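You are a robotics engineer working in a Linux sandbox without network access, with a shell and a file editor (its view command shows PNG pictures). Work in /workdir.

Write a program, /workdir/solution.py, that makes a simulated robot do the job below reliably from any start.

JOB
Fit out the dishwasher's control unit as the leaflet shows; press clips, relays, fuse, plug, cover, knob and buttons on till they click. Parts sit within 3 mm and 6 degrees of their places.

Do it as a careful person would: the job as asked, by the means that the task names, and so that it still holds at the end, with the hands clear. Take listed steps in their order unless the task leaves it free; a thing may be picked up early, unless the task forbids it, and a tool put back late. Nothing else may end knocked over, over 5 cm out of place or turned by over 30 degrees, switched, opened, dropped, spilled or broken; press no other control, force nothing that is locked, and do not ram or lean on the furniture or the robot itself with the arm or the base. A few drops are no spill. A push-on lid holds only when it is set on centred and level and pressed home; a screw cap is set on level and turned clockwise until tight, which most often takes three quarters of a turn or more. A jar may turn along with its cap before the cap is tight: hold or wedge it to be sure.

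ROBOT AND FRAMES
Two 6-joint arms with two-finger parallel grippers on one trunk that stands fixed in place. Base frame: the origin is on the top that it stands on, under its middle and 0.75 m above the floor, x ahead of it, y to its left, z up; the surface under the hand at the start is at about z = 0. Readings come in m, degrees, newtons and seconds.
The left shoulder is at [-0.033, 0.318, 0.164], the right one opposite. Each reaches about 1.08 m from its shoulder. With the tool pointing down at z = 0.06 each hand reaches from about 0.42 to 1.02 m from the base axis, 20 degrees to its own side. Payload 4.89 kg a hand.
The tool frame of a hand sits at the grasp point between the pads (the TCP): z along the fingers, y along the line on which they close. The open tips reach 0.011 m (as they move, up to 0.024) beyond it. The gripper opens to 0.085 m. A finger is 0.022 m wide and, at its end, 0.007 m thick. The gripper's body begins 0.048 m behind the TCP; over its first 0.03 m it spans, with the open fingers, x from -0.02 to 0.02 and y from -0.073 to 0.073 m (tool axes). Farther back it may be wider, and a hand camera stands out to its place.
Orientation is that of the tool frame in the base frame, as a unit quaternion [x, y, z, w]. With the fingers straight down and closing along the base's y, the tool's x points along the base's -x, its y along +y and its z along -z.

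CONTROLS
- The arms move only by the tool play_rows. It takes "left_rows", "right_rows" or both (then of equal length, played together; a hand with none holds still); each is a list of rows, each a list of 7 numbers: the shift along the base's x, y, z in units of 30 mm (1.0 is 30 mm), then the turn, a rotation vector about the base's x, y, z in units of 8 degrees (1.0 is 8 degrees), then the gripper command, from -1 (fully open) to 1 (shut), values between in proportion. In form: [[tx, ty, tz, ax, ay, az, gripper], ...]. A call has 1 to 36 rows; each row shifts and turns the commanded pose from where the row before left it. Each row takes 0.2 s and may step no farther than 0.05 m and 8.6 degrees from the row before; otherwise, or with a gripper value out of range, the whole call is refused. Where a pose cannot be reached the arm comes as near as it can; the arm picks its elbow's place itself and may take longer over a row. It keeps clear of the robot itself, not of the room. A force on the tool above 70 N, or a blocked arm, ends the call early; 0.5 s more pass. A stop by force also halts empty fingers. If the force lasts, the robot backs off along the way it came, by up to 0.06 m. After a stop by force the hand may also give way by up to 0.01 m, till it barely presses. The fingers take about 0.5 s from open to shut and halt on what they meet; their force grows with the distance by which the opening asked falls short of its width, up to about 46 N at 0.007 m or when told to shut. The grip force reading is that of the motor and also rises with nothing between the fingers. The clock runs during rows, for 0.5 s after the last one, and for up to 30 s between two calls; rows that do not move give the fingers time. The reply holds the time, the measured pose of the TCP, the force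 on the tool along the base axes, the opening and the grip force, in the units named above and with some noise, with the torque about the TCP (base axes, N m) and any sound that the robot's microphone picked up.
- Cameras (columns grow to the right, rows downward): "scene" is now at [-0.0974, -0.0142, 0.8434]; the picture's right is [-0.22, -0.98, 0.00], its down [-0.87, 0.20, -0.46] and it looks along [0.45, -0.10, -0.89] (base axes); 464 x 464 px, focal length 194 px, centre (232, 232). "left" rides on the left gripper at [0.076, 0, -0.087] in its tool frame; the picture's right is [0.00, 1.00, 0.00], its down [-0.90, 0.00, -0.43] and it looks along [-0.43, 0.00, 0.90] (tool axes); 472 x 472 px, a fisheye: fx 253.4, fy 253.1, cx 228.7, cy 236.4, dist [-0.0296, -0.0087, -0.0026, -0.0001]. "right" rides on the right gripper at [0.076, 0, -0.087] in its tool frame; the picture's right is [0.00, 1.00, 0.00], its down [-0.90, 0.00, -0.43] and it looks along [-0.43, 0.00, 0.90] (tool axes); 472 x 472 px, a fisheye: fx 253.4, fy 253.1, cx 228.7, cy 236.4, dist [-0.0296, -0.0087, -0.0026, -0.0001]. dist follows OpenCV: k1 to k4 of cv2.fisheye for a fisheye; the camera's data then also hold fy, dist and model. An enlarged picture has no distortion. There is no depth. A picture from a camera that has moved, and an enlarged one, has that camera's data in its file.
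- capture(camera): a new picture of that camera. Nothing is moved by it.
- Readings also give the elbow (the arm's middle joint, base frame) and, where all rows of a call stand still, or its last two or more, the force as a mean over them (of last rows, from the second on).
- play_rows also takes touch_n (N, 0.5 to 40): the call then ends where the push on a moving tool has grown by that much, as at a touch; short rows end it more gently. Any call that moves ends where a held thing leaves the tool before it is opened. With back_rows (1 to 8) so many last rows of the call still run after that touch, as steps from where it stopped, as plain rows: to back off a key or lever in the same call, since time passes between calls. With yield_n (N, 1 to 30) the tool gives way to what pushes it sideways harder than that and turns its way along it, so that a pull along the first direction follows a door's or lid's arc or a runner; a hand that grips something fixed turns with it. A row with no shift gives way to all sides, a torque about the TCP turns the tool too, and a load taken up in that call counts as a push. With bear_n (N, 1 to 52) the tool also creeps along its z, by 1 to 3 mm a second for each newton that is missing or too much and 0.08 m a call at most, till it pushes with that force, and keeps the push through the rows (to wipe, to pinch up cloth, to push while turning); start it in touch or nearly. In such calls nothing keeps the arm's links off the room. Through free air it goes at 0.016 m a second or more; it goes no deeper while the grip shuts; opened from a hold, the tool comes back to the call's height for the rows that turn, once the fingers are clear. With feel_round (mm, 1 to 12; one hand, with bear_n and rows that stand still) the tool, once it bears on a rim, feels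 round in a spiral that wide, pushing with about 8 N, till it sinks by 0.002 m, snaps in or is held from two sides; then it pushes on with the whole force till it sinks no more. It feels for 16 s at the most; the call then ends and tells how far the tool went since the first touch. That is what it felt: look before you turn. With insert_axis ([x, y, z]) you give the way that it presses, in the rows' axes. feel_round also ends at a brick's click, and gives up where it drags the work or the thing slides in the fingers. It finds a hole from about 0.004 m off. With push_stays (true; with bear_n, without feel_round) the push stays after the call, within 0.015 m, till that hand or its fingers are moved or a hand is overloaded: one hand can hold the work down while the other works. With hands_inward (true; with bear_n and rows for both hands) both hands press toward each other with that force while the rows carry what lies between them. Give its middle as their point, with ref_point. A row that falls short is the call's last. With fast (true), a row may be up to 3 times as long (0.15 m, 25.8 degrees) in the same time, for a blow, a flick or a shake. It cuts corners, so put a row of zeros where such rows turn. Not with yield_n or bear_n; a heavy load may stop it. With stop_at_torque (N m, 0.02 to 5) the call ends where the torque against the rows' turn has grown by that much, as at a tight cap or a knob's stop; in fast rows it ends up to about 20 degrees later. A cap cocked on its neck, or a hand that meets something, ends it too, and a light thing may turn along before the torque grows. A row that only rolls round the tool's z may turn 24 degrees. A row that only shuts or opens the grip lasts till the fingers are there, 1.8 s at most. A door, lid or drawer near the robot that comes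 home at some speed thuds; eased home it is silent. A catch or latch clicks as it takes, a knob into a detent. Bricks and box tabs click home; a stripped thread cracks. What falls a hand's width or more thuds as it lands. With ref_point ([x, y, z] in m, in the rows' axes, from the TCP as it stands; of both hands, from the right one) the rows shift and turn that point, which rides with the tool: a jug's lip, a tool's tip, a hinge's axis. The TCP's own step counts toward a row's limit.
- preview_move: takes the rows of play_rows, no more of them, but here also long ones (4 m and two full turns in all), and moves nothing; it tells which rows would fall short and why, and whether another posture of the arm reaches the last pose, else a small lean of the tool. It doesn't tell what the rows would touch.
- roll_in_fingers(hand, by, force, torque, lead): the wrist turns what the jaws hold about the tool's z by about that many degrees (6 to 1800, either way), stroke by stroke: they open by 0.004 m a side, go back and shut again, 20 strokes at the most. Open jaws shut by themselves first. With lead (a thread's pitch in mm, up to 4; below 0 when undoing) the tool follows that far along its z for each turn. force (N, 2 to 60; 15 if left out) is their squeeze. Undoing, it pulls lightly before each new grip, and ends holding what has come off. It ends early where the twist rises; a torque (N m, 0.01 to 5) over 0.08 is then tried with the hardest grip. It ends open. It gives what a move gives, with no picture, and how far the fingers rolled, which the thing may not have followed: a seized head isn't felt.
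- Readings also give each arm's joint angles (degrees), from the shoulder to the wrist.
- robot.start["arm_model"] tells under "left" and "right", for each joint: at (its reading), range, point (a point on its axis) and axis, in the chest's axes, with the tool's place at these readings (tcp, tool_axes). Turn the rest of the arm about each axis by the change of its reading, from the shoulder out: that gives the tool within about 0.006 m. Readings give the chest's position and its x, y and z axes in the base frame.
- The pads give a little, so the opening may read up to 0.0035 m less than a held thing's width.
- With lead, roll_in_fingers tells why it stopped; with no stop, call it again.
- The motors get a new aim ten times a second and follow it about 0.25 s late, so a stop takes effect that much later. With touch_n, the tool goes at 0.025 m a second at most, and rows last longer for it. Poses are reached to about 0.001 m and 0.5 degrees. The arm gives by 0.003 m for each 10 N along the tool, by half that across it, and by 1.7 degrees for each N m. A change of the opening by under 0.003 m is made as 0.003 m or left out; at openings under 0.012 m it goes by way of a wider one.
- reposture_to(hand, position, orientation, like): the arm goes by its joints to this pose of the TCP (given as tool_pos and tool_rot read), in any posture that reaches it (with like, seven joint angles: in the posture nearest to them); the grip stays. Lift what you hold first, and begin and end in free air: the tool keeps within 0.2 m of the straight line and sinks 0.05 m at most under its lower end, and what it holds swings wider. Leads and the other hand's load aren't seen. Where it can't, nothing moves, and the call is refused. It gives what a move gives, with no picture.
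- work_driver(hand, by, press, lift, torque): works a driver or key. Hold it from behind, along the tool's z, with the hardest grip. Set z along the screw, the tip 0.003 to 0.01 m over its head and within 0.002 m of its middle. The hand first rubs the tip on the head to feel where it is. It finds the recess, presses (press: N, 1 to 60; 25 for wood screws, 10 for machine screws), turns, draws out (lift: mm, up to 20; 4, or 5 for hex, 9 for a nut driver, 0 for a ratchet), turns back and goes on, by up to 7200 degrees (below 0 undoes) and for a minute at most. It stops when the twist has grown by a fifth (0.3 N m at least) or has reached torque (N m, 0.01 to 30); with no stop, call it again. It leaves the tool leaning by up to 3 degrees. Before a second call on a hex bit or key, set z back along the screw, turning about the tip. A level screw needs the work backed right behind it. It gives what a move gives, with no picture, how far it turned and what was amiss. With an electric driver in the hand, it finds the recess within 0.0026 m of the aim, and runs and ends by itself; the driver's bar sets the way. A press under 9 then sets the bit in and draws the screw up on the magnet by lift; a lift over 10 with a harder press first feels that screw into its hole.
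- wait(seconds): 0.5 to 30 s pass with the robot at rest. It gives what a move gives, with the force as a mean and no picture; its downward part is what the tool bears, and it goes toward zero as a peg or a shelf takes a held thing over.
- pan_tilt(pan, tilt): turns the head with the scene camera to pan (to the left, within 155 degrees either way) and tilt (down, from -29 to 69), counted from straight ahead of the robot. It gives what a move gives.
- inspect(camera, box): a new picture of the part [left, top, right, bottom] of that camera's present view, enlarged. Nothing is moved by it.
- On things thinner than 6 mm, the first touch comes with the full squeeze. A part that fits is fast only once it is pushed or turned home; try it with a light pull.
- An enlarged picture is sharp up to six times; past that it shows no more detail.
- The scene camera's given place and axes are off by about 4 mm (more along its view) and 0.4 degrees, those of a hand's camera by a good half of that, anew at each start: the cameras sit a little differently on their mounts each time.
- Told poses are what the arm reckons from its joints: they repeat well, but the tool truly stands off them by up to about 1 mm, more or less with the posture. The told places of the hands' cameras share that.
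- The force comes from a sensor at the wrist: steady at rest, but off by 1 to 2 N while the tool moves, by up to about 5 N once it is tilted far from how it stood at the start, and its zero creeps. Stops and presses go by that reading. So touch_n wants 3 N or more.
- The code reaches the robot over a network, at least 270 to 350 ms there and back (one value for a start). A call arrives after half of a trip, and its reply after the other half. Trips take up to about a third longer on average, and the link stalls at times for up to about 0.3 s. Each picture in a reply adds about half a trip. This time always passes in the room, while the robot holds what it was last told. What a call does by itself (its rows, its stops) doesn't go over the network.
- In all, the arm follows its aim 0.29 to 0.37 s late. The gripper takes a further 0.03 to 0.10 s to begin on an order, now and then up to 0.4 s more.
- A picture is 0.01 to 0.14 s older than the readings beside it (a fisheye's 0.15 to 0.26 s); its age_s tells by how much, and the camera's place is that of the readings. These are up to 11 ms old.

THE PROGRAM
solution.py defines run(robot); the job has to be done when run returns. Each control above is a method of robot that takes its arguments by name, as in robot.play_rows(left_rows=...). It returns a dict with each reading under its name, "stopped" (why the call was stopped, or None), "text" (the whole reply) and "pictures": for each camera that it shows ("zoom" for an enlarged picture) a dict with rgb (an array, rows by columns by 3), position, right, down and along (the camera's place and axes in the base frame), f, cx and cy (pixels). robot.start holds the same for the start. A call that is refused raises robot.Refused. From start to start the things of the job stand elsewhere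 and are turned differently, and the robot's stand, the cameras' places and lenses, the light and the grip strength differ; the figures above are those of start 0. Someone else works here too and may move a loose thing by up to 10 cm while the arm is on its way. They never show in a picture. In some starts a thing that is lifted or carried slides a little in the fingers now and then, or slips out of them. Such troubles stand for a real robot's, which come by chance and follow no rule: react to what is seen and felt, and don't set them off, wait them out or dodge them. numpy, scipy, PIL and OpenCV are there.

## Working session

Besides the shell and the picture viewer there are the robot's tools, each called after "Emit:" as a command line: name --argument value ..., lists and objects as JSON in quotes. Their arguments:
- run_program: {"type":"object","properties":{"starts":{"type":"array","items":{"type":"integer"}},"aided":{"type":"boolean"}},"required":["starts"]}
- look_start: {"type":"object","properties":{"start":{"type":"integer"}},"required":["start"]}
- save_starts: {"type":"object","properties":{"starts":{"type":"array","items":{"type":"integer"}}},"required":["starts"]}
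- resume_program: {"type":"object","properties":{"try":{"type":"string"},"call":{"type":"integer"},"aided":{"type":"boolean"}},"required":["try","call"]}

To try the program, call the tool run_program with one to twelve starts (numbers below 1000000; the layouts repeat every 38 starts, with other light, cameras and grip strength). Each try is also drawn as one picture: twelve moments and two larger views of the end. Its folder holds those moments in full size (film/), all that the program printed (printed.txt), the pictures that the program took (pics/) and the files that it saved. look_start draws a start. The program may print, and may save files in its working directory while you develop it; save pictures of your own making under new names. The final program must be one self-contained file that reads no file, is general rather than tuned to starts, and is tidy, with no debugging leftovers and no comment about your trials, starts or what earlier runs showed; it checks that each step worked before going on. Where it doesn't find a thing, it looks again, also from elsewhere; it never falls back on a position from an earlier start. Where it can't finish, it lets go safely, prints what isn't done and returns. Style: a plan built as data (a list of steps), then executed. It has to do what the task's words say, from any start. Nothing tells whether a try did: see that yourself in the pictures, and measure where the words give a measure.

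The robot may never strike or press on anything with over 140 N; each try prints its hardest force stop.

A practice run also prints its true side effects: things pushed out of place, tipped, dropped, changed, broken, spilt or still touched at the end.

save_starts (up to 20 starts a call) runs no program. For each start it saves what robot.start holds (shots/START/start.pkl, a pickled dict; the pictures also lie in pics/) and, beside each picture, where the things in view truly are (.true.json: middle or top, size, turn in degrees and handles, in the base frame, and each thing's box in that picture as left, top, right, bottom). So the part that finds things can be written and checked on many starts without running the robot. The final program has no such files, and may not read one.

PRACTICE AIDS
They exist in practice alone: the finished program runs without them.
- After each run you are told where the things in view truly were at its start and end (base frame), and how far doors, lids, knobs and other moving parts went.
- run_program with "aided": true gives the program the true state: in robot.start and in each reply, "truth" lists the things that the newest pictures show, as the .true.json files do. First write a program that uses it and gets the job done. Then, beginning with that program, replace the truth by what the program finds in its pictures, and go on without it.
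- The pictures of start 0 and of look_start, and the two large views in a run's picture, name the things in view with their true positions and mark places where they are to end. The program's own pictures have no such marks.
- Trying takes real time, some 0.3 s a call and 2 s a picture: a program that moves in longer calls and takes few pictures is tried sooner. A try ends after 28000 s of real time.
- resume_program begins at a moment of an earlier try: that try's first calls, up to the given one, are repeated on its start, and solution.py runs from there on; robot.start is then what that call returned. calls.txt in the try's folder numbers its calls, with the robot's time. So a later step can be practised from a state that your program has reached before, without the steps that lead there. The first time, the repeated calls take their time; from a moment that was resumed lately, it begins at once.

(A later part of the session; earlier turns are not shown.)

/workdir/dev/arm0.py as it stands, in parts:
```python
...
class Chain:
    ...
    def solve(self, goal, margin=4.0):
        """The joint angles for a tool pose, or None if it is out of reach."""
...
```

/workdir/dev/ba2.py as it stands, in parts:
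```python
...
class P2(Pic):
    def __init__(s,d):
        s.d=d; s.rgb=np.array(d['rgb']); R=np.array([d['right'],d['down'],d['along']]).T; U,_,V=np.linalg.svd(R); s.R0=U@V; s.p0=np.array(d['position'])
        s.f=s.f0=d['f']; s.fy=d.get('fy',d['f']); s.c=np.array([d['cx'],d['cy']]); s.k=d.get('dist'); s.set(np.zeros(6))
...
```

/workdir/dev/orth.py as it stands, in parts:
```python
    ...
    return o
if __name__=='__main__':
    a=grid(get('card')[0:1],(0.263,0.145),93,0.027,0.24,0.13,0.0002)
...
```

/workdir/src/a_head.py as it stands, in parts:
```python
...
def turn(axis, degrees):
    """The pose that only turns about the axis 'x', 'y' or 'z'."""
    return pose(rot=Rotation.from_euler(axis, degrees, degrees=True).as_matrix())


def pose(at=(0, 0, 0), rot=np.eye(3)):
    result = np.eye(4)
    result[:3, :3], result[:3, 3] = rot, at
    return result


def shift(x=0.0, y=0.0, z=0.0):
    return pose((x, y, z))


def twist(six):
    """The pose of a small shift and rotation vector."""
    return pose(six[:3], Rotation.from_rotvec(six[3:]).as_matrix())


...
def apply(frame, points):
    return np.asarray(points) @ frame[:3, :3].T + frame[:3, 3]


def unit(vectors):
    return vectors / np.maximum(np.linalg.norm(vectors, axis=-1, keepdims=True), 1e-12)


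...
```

View /workdir/v/a.png

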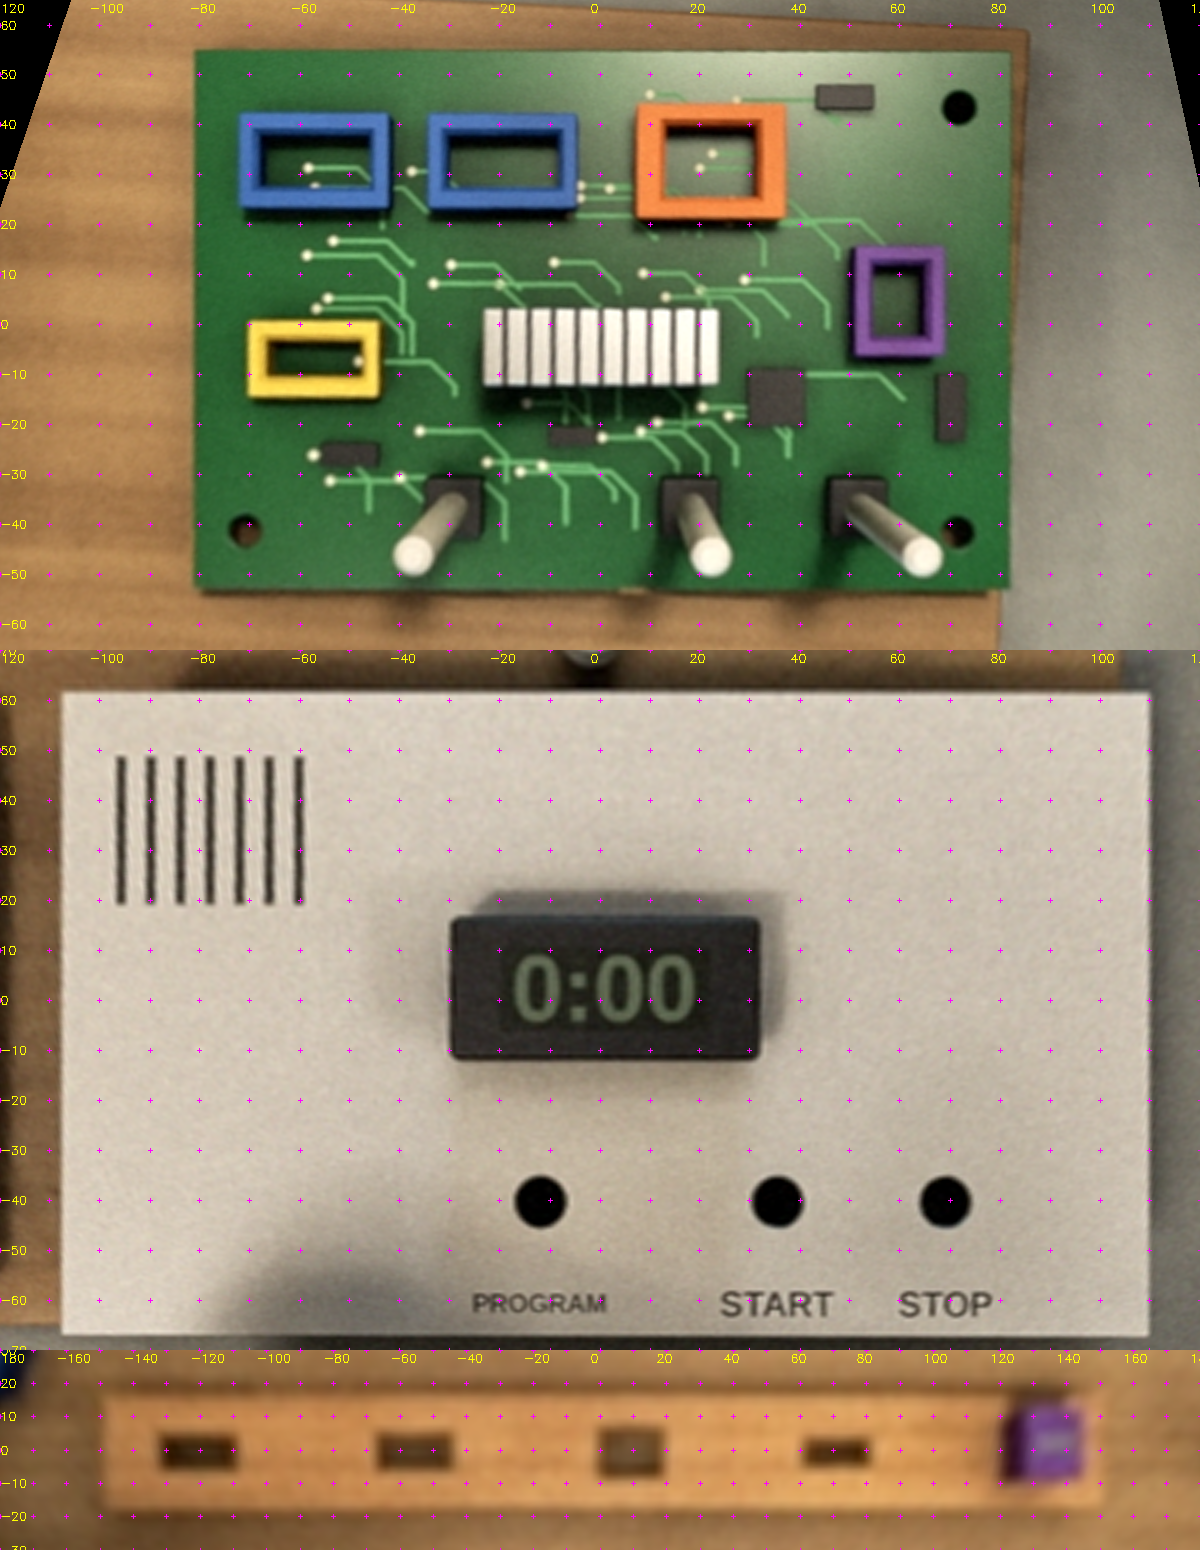

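View /workdir/v/b.png

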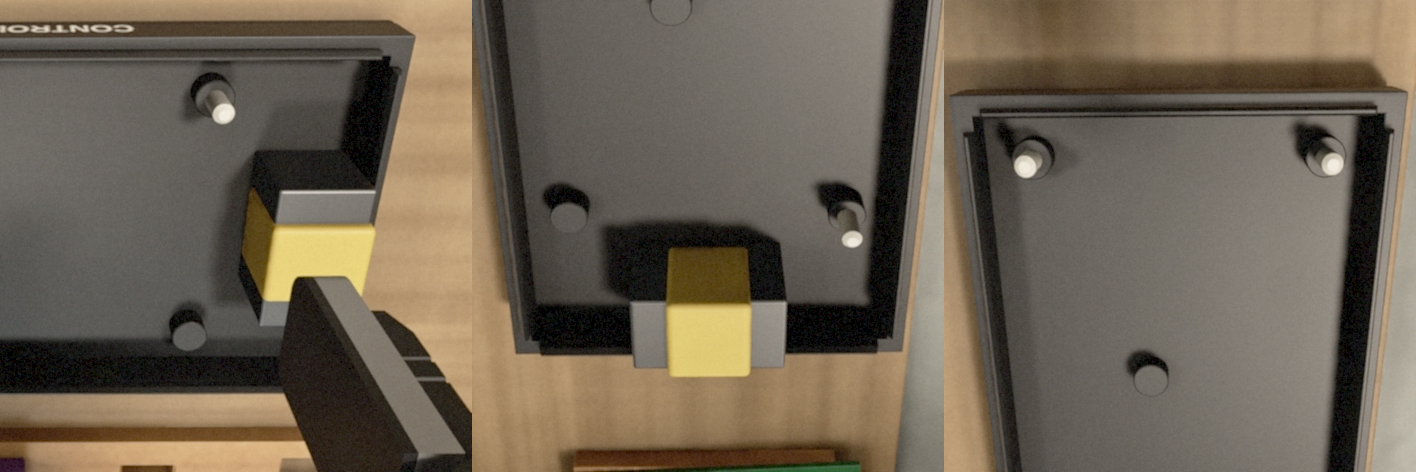

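```bash
cd /workdir; cat > src/b_solids.py <<'E'


# ------------------------------------------------------------------ solids

def rect(width, depth, x=0.0, y=0.0):
    """A rectangle's corners, counter-clockwise."""
    return np.array([[-1, -1], [1, -1], [1, 1], [-1, 1]]) * [width / 2, depth / 2] + [x, y]


def circle(diameter, x=0.0, y=0.0):
    angles = np.linspace(0, 2 * np.pi, 32 if diameter > 12 else 16, endpoint=False)
    return np.c_[np.cos(angles), np.sin(angles)] * diameter / 2 + [x, y]


def at_height(outline, z):
    return np.c_[outline, np.full(len(outline), z)] * MM


class Solid:
    """A convex body between a lower and an upper outline.

    A solid of no height is a mark on a face: a hole or a print. A plain solid
    hides things and can be bumped into, but its edges are not looked for.
    """

    def __init__(self, outline, bottom, top, colour=None, upper=None, plain=False, facing=1):
        self.lower = at_height(outline, bottom)
        self.upper = at_height(outline if upper is None else upper, top)
        self.colour, self.plain, self.facing = colour, plain, facing
        self.flat = bottom == top

    def side_normals(self):
        return unit(np.cross(np.roll(self.lower, -1, 0) - self.lower, self.upper - self.lower))

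    def planes(self):
        """Rows (normal, offset) of the faces; a point is inside where normal . point < offset."""
        sides = self.side_normals()
        planes = np.c_[sides, (sides * self.lower).sum(1)][::max(1, len(sides) // 16)]
        return np.vstack([planes, [0, 0, 1, self.upper[0, 2]], [0, 0, -1, -self.lower[0, 2]]])

    def edges(self):
        """Tuples (start, end, the normals of both faces, whether it shows only as an outline)."""
        up = np.array([0.0, 0.0, 1.0])
        ends = zip(self.lower, np.roll(self.lower, -1, 0), self.upper, np.roll(self.upper, -1, 0))
        if self.flat:
            return [(a, b, up * self.facing, up * self.facing, False) for a, b, _, _ in ends]
        sides, found = self.side_normals(), []
        for i, (a, b, c, d) in enumerate(ends):
            found += [(a, b, sides[i], -up, False), (c, d, sides[i], up, False),
                      (a, c, sides[i], sides[i - 1], len(sides) > 4)]
        return found

    def patches(self, spacing):
        """Rows (point, normal, area) that cover the surface evenly."""
        rows = []
        caps = [(self.upper, self.facing)] if self.flat else [(self.upper, 1), (self.lower, -1)]
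        for outline, side in caps:
            low, size = outline.min(0), np.ptp(outline, axis=0)
            counts = np.ceil(size[:2] / spacing).astype(int)
            for u, v in itertools.product(*[(np.arange(n) + 0.5) / n for n in counts]):
                if len(outline) == 4 or np.hypot(u - 0.5, v - 0.5) < 0.5:
                    rows.append([*(low + size * [u, v, 0]), 0, 0, side, np.prod(size[:2] / counts)])
        if self.flat:
            return rows
        normals = self.side_normals()
        lengths = np.linalg.norm(np.roll(self.lower, -1, 0) - self.lower, axis=1)
        height = self.upper[0, 2] - self.lower[0, 2]
        across, upward = max(8, int(lengths.sum() / spacing)), int(np.ceil(height / spacing))
        way = np.interp((np.arange(across) + 0.5) / across * lengths.sum(),
                        np.r_[0, np.cumsum(lengths)], np.arange(len(lengths) + 1))
        for place, v in itertools.product(way, (np.arange(upward) + 0.5) / upward):
            i, ring = int(place), self.lower * (1 - v) + self.upper * v
            point = ring[i] + (ring[(i + 1) % len(ring)] - ring[i]) * (place - i)
            rows.append([*point, *normals[i], lengths.sum() * height / across / upward])
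        return rows


class Hull:
    """Convex solids as planes, to tell what they hide and how near they are."""

    def __init__(self, planes):
        self.planes = planes

    @classmethod
    def of(cls, solids):
        return cls([solid.planes() for solid in solids if not solid.flat])

    @classmethod
    def joined(cls, hulls):
        return cls([planes for hull in hulls for planes in hull.planes])

    def placed(self, frame):
        back = inv(frame)
        return Hull([np.c_[p[:, :3] @ back[:3, :3], p[:, 3] - p[:, :3] @ back[:3, 3]] for p in self.planes])

    def _stacked(self):
        return np.vstack(self.planes), np.cumsum([0] + [len(p) for p in self.planes[:-1]])

    def distance(self, points):
        """How far each point is outside the solids, at least; negative inside."""
        if not self.planes:
            return np.ones(len(points))
        planes, starts = self._stacked()
        return np.maximum.reduceat(planes[:, :3] @ points.T - planes[:, 3:], starts).min(0)

    def hides(self, points, eye, skin=0.15 * MM):
        """Whether the line from each point to the eye passes through a solid."""
        if not self.planes or not len(points):
            return np.zeros(len(points), bool)
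        planes, starts = self._stacked()
        out = planes[:, :3] @ points.T - planes[:, 3:] + skin
        rate = (planes[:, :3] @ eye - planes[:, 3] + skin)[:, None] - out
        crossing = -out / np.where(np.abs(rate) < 1e-12, 1e-12, rate)
        enter = np.maximum.reduceat(np.where(rate < 0, crossing, 0), starts)
        leave = np.minimum.reduceat(np.where(rate < 0, 1, crossing), starts)
        return (np.maximum(enter, 0) < np.minimum(leave, 1)).any(0)


class Shape:
    """A rigid thing made of solids, with sample points on its edges and faces."""

    def __init__(self, solids, spacing):
        self.solids, self.spacing = solids, spacing * MM
        self.hull = Hull.of(solids)
        self.corners = np.vstack([np.vstack([s.lower, s.upper]) for s in solids])
        self.middle = (self.corners.min(0) + self.corners.max(0)) / 2
        self.radius = np.linalg.norm(self.corners - self.middle, axis=1).max()
        rows = []
        for start, end, first, second, smooth in (e for s in solids if not s.plain for e in s.edges()):
            length = np.linalg.norm(end - start)
            count = int(length / self.spacing + 0.637)
            rows += [[*(start + (end - start) * (k + 0.5) / max(count, 1)), *unit(end - start), *first, *second, smooth]
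                     for k in range(max(count, 0 if smooth else 1))]
        self.edges = np.array(rows).reshape(-1, 13)
        faces = [[*row, COLOURS.index(s.colour)] for s in solids if s.colour for row in s.patches(self.spacing * 1.5)]
        self.faces = np.array(faces).reshape(-1, 8)

    def edges_seen(self, eye):
        """The edge points and their directions that an eye in the shape's frame sees."""
        points, ways, first, second, smooth = np.split(self.edges, [3, 6, 9, 12], axis=1)
        sight = unit(eye - points)
        a, b = (first * sight).sum(1), (second * sight).sum(1)
        seen = np.where(smooth[:, 0] > 0, a * b < 0, np.maximum(a, b) > 0.12) & (np.abs((ways * sight).sum(1)) < 0.93)
        seen[seen] = ~self.hull.hides(points[seen], eye)
        return points[seen], ways[seen]

    def faces_seen(self, eye):
        """The face points that an eye sees, with their apparent areas and their colours."""
        faces = self.faces
        facing = (faces[:, 3:6] * unit(eye - faces[:, :3])).sum(1)
        seen = facing > 0.15
        seen[seen] = ~self.hull.hides(faces[seen, :3] + faces[seen, 3:6] * 0.3 * MM, eye)
        return faces[seen, :3], (faces[:, 6] * facing)[seen], faces[seen, 7].astype(int)


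COLOURS = ['black', 'white', 'grey', 'wood', 'green', 'blue', 'orange', 'yellow', 'purple', 'red']
E
cat > src/d_vision.py <<'E'


# ------------------------------------------------------------------ vision

def told_pose(picture):
    axes = np.array([picture['right'], picture['down'], picture['along']]).T
    return pose(picture['position'], Rotation.from_matrix(axes).as_matrix())


class View:
    """An enlarged (undistorted) picture, with its camera and what was in the way."""

    def __init__(self, picture, mount_error=np.eye(4), screen=Hull([])):
        self.rgb = np.asarray(picture['rgb'], np.float32)
        self.told = told_pose(picture)
        self.pose = self.told @ mount_error
        self.focal = float(picture['f'])
        self.centre = np.array([picture['cx'], picture['cy']]) - 0.5
        self.screen = screen
        self.tone = cv2.GaussianBlur(np.sqrt(self.rgb + 12) * 16, (0, 0), 0.8)

    @property
    def eye(self):
        return self.pose[:3, 3]

    def project(self, points, camera=None):
        local = apply(inv(self.pose if camera is None else camera), points)
        return local[..., :2] / np.maximum(local[..., 2:], 1e-3) * self.focal + self.centre

    def shows(self, points, border=4):
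        pixels = self.project(points)
        inside = ((pixels > border) & (pixels < np.array(self.rgb.shape[1::-1]) - 1 - border)).all(-1)
        inside[inside] = ~self.screen.hides(points[inside], self.eye, skin=-1.0 * MM)
        return inside

    def pixel_size(self, points):
        return (points - self.eye) @ self.pose[:3, 2] / self.focal

    def edge_normals(self, points, ways):
        along = unit(self.project(points + ways * MM) - self.project(points))
        return np.c_[-along[:, 1], along[:, 0]]

    def find_edges(self, points, ways, reach):
        """For each model edge point: the pixel of the best image edge near it, its normal and its strength."""
        pixels, normals = self.project(points), self.edge_normals(points, ways)
        span = max(reach / np.median(self.pixel_size(points)), 2.0)
        steps = np.arange(-np.ceil(span) - 1.5, np.ceil(span) + 1.6, 0.5)
        profile = 0
        for aside in (-1.5, 0, 1.5):
            grid = (pixels + aside * normals[:, ::-1] * [1, -1])[:, None] + normals[:, None] * steps[:, None]
            profile += cv2.remap(self.tone, *np.float32(grid).transpose(2, 0, 1), cv2.INTER_LINEAR,
                                 borderMode=cv2.BORDER_REPLICATE) / 3
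        slope, steps = np.linalg.norm(profile[:, 2:] - profile[:, :-2], axis=2), steps[1:-1]
        peaks = np.where((slope[:, 1:-1] >= slope[:, :-2]) & (slope[:, 1:-1] > slope[:, 2:]), slope[:, 1:-1], 0)
        best = np.argmax(np.sqrt(peaks) * np.exp(-0.5 * (steps[1:-1] / span) ** 2), axis=1)
        rows = np.arange(len(points))
        before, peak, after = (slope[rows, best + k] for k in range(3))
        offset = steps[best + 1] + 0.25 * np.clip((after - before) / np.maximum(2 * peak - before - after, 1e-6), -1, 1)
        return pixels + normals * offset[:, None], normals, np.clip((peaks[rows, best] - 2.0) / 5.0, 0, 1)


def match_edges(shape, frame, view, reach):
    """The model's visible edge points, paired with the edges that the view shows near them."""
    points, ways = shape.edges_seen(apply(inv(frame), view.eye))
    seen = view.shows(apply(frame, points))
    if seen.sum() < 6:
        return None
    world = apply(frame, points[seen])
    found, normals, strength = view.find_edges(world, ways[seen] @ frame[:3, :3].T, reach)
    return points[seen], found, normals * view.pixel_size(world)[:, None], strength


def refine(shape, frame, views, reaches=(3, 2, 1.2, 0.8, 0.6), stiff=(0, 0, 0, 0, 0, 0), calibrate=False):
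    """Fits a pose to the edges in the views; returns it with the share of edges that agree.

    stiff holds the shifts along, and the turns about, the base axes to the first
    guess (1 is nearly fixed). With calibrate, the views' common camera error is
    fitted too and is left in the views.
    """
    pivot, start = pose(apply(frame, shape.middle)), frame
    scale = np.r_[[MM] * 3, [MM / shape.radius] * 3, [MM] * 3, [MM / 0.2] * 3]
    prior = np.r_[np.array(stiff) * 40 + 0.05, [0.3] * 6][:12 if calibrate else 6]
    cameras, state, agree = [view.pose for view in views], np.zeros(12), 0.0

    def unpack(values):
        values = values * scale
        return pivot @ twist(values[:6]) @ inv(pivot) @ start, [c @ twist(values[6:]) for c in cameras]

    def misfit(values):
        placed, seen_from = unpack(values)
        return np.concatenate([((view.project(apply(placed, match[0]), camera) - match[1]) * match[2]).sum(1)
                               for view, camera, match in zip(views, seen_from, matches) if match]) / MM

    for reach in reaches:
        matches = [match_edges(shape, frame, view, reach * MM) for view in views]
        if not any(matches):
            return start, 0.0
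        strength = np.concatenate([match[3] for match in matches if match])
        error = misfit(state)
        jacobian = np.array([misfit(state + 0.01 * step) - error for step in np.eye(12)[:len(prior)]]).T / 0.01
        change = np.zeros(len(prior))
        for _ in range(5):
            weight = strength / (1 + ((error + jacobian @ change) / (0.4 * reach)) ** 2) ** 2
            normal = jacobian.T @ (jacobian * weight[:, None]) + np.diag(prior ** 2)
            change = -np.linalg.solve(normal, jacobian.T @ (error * weight) + prior ** 2 * state[:len(prior)])
        state[:len(prior)] += change
        frame, seen_from = unpack(state)
        for view, camera in zip(views, seen_from):
            view.pose = camera
        agree = np.mean(strength * np.exp(-0.5 * ((error + jacobian @ change) / max(0.4, 0.5 * reach)) ** 2))
    return frame, agree
E
cat > dev/dims.py <<'E'
import pickle,sys
for f in 'a_head b_solids d_vision'.split(): exec(open(f'/workdir/src/{f}.py').read())
np.set_printoptions(suppress=True,linewidth=200,precision=3)
log=pickle.load(open('/workdir/runs/007_start0/log.pkl','rb'))
def hand(tool):
    s=[Solid(rect(24,16,0,y*50),-45,12) for y in(-1,1)]+[Solid(rect(40,150),-120,-30)]
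    return Hull.of(s).placed(tool)
def views(tag,cal): return [View(l[3],cal,hand(l[2])) for l in log if l[0]==tag]
def draw(shape,frame,v,gam=1):
    im=np.ascontiguousarray((255*(v.rgb/255)**gam).astype(np.uint8)); im=cv2.resize(im,None,fx=1.5,fy=1.5,interpolation=cv2.INTER_CUBIC)
    p,w=shape.edges_seen(apply(inv(frame),v.eye)); P=apply(frame,p); P=P[v.shows(P)]
    for u in (v.project(P)+.5)*1.5-.5: cv2.circle(im,(int(u[0]*16),int(u[1]*16)),14,(255,0,255),-1,cv2.LINE_AA,4)
    return im
def fitdims(build,par,frame,vs,reaches=(2,1.5,1,0.8,0.6,0.5),stiff=(0,0,0,0,0,0),cal=False,spacing=3):
    keys=list(par); x=np.array([par[k] for k in keys],float)
    def mk(x):
        so=build(dict(zip(keys,x)))
        for s in so: s.colour=None
        return Shape(so,spacing)
    for reach in reaches:
        sh=mk(x); frame,ag=refine(sh,frame,vs,(reach,),stiff,cal)
        D=[]
        for i in range(len(x)):
            for e in (0.01,-0.01):
                s2=mk(x+e*np.eye(len(x))[i])
                if len(s2.edges)==len(sh.edges): break
            D.append((s2.edges[:,:3]-sh.edges[:,:3])/e)
        J=[];E=[];W=[]
        from scipy.spatial import cKDTree
        tree=cKDTree(sh.edges[:,:3]); piv=pose(apply(frame,sh.middle))
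        for v in vs:
            m=match_edges(sh,frame,v,reach*MM)
            if not m: continue
            idx=tree.query(m[0])[1]
            f=lambda p,fr=frame,c=None:((v.project(apply(fr,p),c)-m[1])*m[2]).sum(1)/MM
            e=f(m[0]); cols=[(f(m[0]+d[idx]*0.01)-e)/0.01 for d in D]
            for k in range(6):
                t=np.eye(6)[k]*(MM if k<3 else MM/sh.radius)*0.01; cols.append((f(m[0],piv@twist(t)@inv(piv)@frame)-e)/0.01)
            J.append(np.array(cols).T);E.append(e);W.append(m[3])
        J=np.vstack(J);E=np.concatenate(E);W=np.concatenate(W); d=np.zeros(J.shape[1])
        for _ in range(8):
            w=W/(1+((E+J@d)/(0.4*reach))**2)**2
            d=-np.linalg.solve(J.T@(J*w[:,None])+np.diag(np.r_[np.full(len(x),0.3),(np.array(stiff)*400)**2+0.3]),J.T@(E*w))
        x=x+d[:len(x)]; frame=piv@twist(d[len(x):]*np.r_[[MM]*3,[MM/sh.radius]*3])@inv(piv)@frame
    print({k:round(float(v),2) for k,v in zip(keys,x)},'agree',round(ag,2)); print(' at',frame[:3,3]*1000,Rotation.from_matrix(frame[:3,:3]).as_euler('xyz',degrees=True))
    return mk(x),frame
def six(T): return np.r_[T[:3,3],Rotation.from_matrix(T[:3,:3]).as_rotvec()]*1000
if __name__=='__main__':
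    cal=twist(np.load('/workdir/dev/cal0_left.npy'))
    vs=views('card',cal)
    def card(p):
        S=[Solid(rect(p['W'],p['D']),0,p['t'])]
        for n in 'abofp': S.append(Solid(rect(p[n+'w'],p[n+'d'],p[n+'x'],p[n+'y']),p['t'],p['sz']))
        S.append(Solid(rect(p['hw'],p['hd'],p['hx'],p['hy']),p['t'],p['hz']))
        for n in '123':
            S+=[Solid(rect(p['bw'+'_'],p['bw_'],p['s'+n],p['sy']),p['t'],p['bz']),Solid(circle(p['sd'],p['s'+n],p['sy']),p['bz'],p['top'])]
        for a,b in((-1,-1),(1,-1),(1,1)): S.append(Solid(circle(p['od_'],a*p['ox_'],b*p['oy_']),p['t'],p['t']))
        return S
    par=dict(W=170,D=112,t=3,sz=9,hw=44,hd=14,hx=0,hy=-5,hz=25,bw_=12,s1=-29,s2=18,s3=52,sy=-37,bz=9,sd=6,top=52,od_=7,ox_=74,oy_=44)
    for n,q in dict(a=(30,19,-57,32),b=(30,19,-19,32),o=(30,23,22,32),f=(26,15,-57,-7.5),p=(18,22,60,4)).items(): par.update(zip([n+k for k in 'wdxy'],q))
    sh,fr=fitdims(card,par,shift(0.263,0.145,0.017)@turn('z',93),vs,cal=True)
    cal=inv(vs[0].told)@vs[0].pose; print(six(cal)); np.save('/workdir/dev/calL.npy',cal)
    cv2.imwrite('/workdir/v/a.png',np.hstack([draw(sh,fr,vs[i]) for i in (9,17)])[:,:,::-1])
E
time python3 dev/dims.py
```

```text
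{'W': 169.01, 'D': 111.49, 't': 0.93, 'sz': 7.65, 'hw': 43.78, 'hd': 14.11, 'hx': 0.02, 'hy': -4.91, 'hz': 21.96, 'bw_': 11.57, 's1': -29.98, 's2': 17.98, 's3': 51.89, 'sy': -37.81, 'bz': 7.6, 'sd': 6.37, 'top': 50.66, 'od_': 7.01, 'ox_': 73.82, 'oy_': 43.89, 'aw': 29.89, 'ad': 19.01, 'ax': -57.87, 'ay': 32.08, 'bw': 29.85, 'bd': 18.94, 'bx': -19.91, 'by': 32.07, 'ow': 29.9, 'od': 23.05, 'ox': 21.98, 'oy': 32.07, 'fw': 26.05, 'fd': 15.22, 'fx': -57.91, 'fy': -7.81, 'pw': 17.87, 'pd': 21.88, 'px': 59.86, 'py': 4.01} agree 0.83
 at [262.035 145.222  19.041] [ 0.155 -0.074 92.899]
[ 0.262 -0.103 -3.393  0.605  0.345  3.697]
real	0m7.507s
user	0m7.930s
sys	0m0.391s
```

View /workdir/v/a.png

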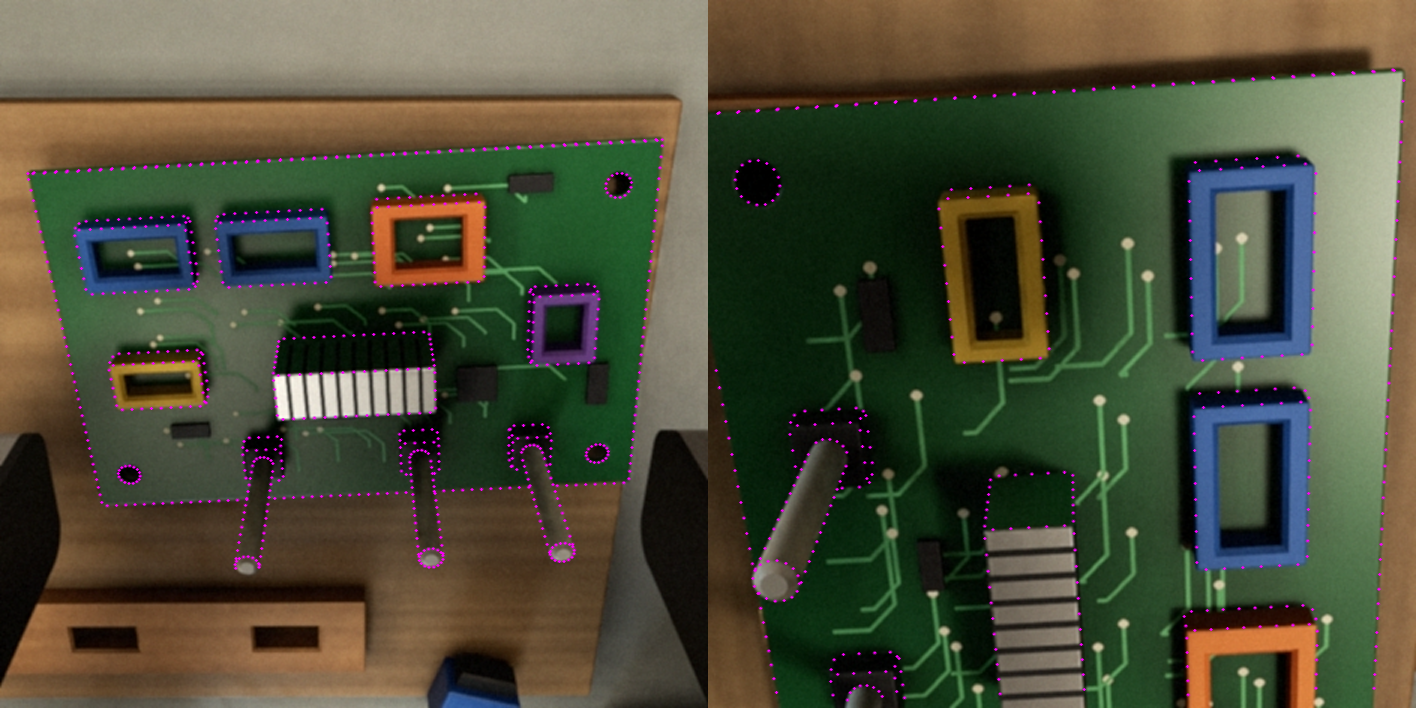

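```bash
cd /workdir && ls -la . src dev runs
```

```text
.:
total 160
drwxr-xr-x  9 agent agent   4096 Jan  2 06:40 .
drwxr-xr-x 22 root  root    4096 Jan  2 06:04 ..
drwxr-xr-x  3 agent agent   4096 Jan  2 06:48 dev
-rw-r--r--  1 agent agent    523 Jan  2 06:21 mont.py
drwxr-xr-x  2 agent agent   4096 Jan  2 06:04 pics
drwxr-xr-x  7 agent agent   4096 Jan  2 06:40 runs
drwxr-xr-x 40 agent agent   4096 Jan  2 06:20 shots
-rw-r--r--  1 agent agent   2434 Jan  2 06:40 solution.py
drwxr-xr-x  2 agent agent   4096 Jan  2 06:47 src
drwxr-xr-x  3 agent agent   4096 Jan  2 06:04 start0
-rw-r--r--  1 agent agent 107830 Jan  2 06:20 truth.pkl
-rw-r--r--  1 agent agent    773 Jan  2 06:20 truth_all.py
drwxr-xr-x  2 agent agent   4096 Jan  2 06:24 v

dev:
total 328
drwxr-xr-x 3 agent agent   4096 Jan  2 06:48 .
drwxr-xr-x 9 agent agent   4096 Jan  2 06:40 ..
-rw-r--r-- 1 agent agent 274256 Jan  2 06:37 M0.npy
drwxr-xr-x 2 agent agent   4096 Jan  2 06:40 __pycache__
-rw-r--r-- 1 agent agent   4508 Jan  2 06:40 arm0.py
-rw-r--r-- 1 agent agent   1515 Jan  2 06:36 ba0.py
-rw-r--r-- 1 agent agent    943 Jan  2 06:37 ba1.py
-rw-r--r-- 1 agent agent   2179 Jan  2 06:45 ba2.py
-rw-r--r-- 1 agent agent   1524 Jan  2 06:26 basic.py
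-rw-r--r-- 1 agent agent    176 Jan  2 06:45 cal0_left.npy
-rw-r--r-- 1 agent agent    176 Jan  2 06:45 cal0_right.npy
-rw-r--r-- 1 agent agent    256 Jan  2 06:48 calL.npy
-rw-r--r-- 1 agent agent   3941 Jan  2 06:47 dims.py
-rw-r--r-- 1 agent agent   1349 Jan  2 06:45 orth.py
-rw-r--r-- 1 agent agent   1834 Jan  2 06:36 vis0.py

runs:
total 28
drwxr-xr-x 7 agent agent 4096 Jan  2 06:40 .
drwxr-xr-x 9 agent agent 4096 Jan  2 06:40 ..
drwxr-xr-x 4 agent agent 4096 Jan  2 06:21 003_start0
drwxr-xr-x 4 agent agent 4096 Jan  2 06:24 004_start0
drwxr-xr-x 4 agent agent 4096 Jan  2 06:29 005_start0
drwxr-xr-x 4 agent agent 4096 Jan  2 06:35 006_start0
drwxr-xr-x 4 agent agent 4096 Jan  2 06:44 007_start0

src:
total 28
drwxr-xr-x 2 agent agent 4096 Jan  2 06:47 .
drwxr-xr-x 9 agent agent 4096 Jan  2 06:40 ..
-rw-r--r-- 1 agent agent 1949 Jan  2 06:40 a_head.py
-rw-r--r-- 1 agent agent 7512 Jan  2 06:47 b_solids.py
-rw-r--r-- 1 agent agent 5684 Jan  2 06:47 d_vision.py
```

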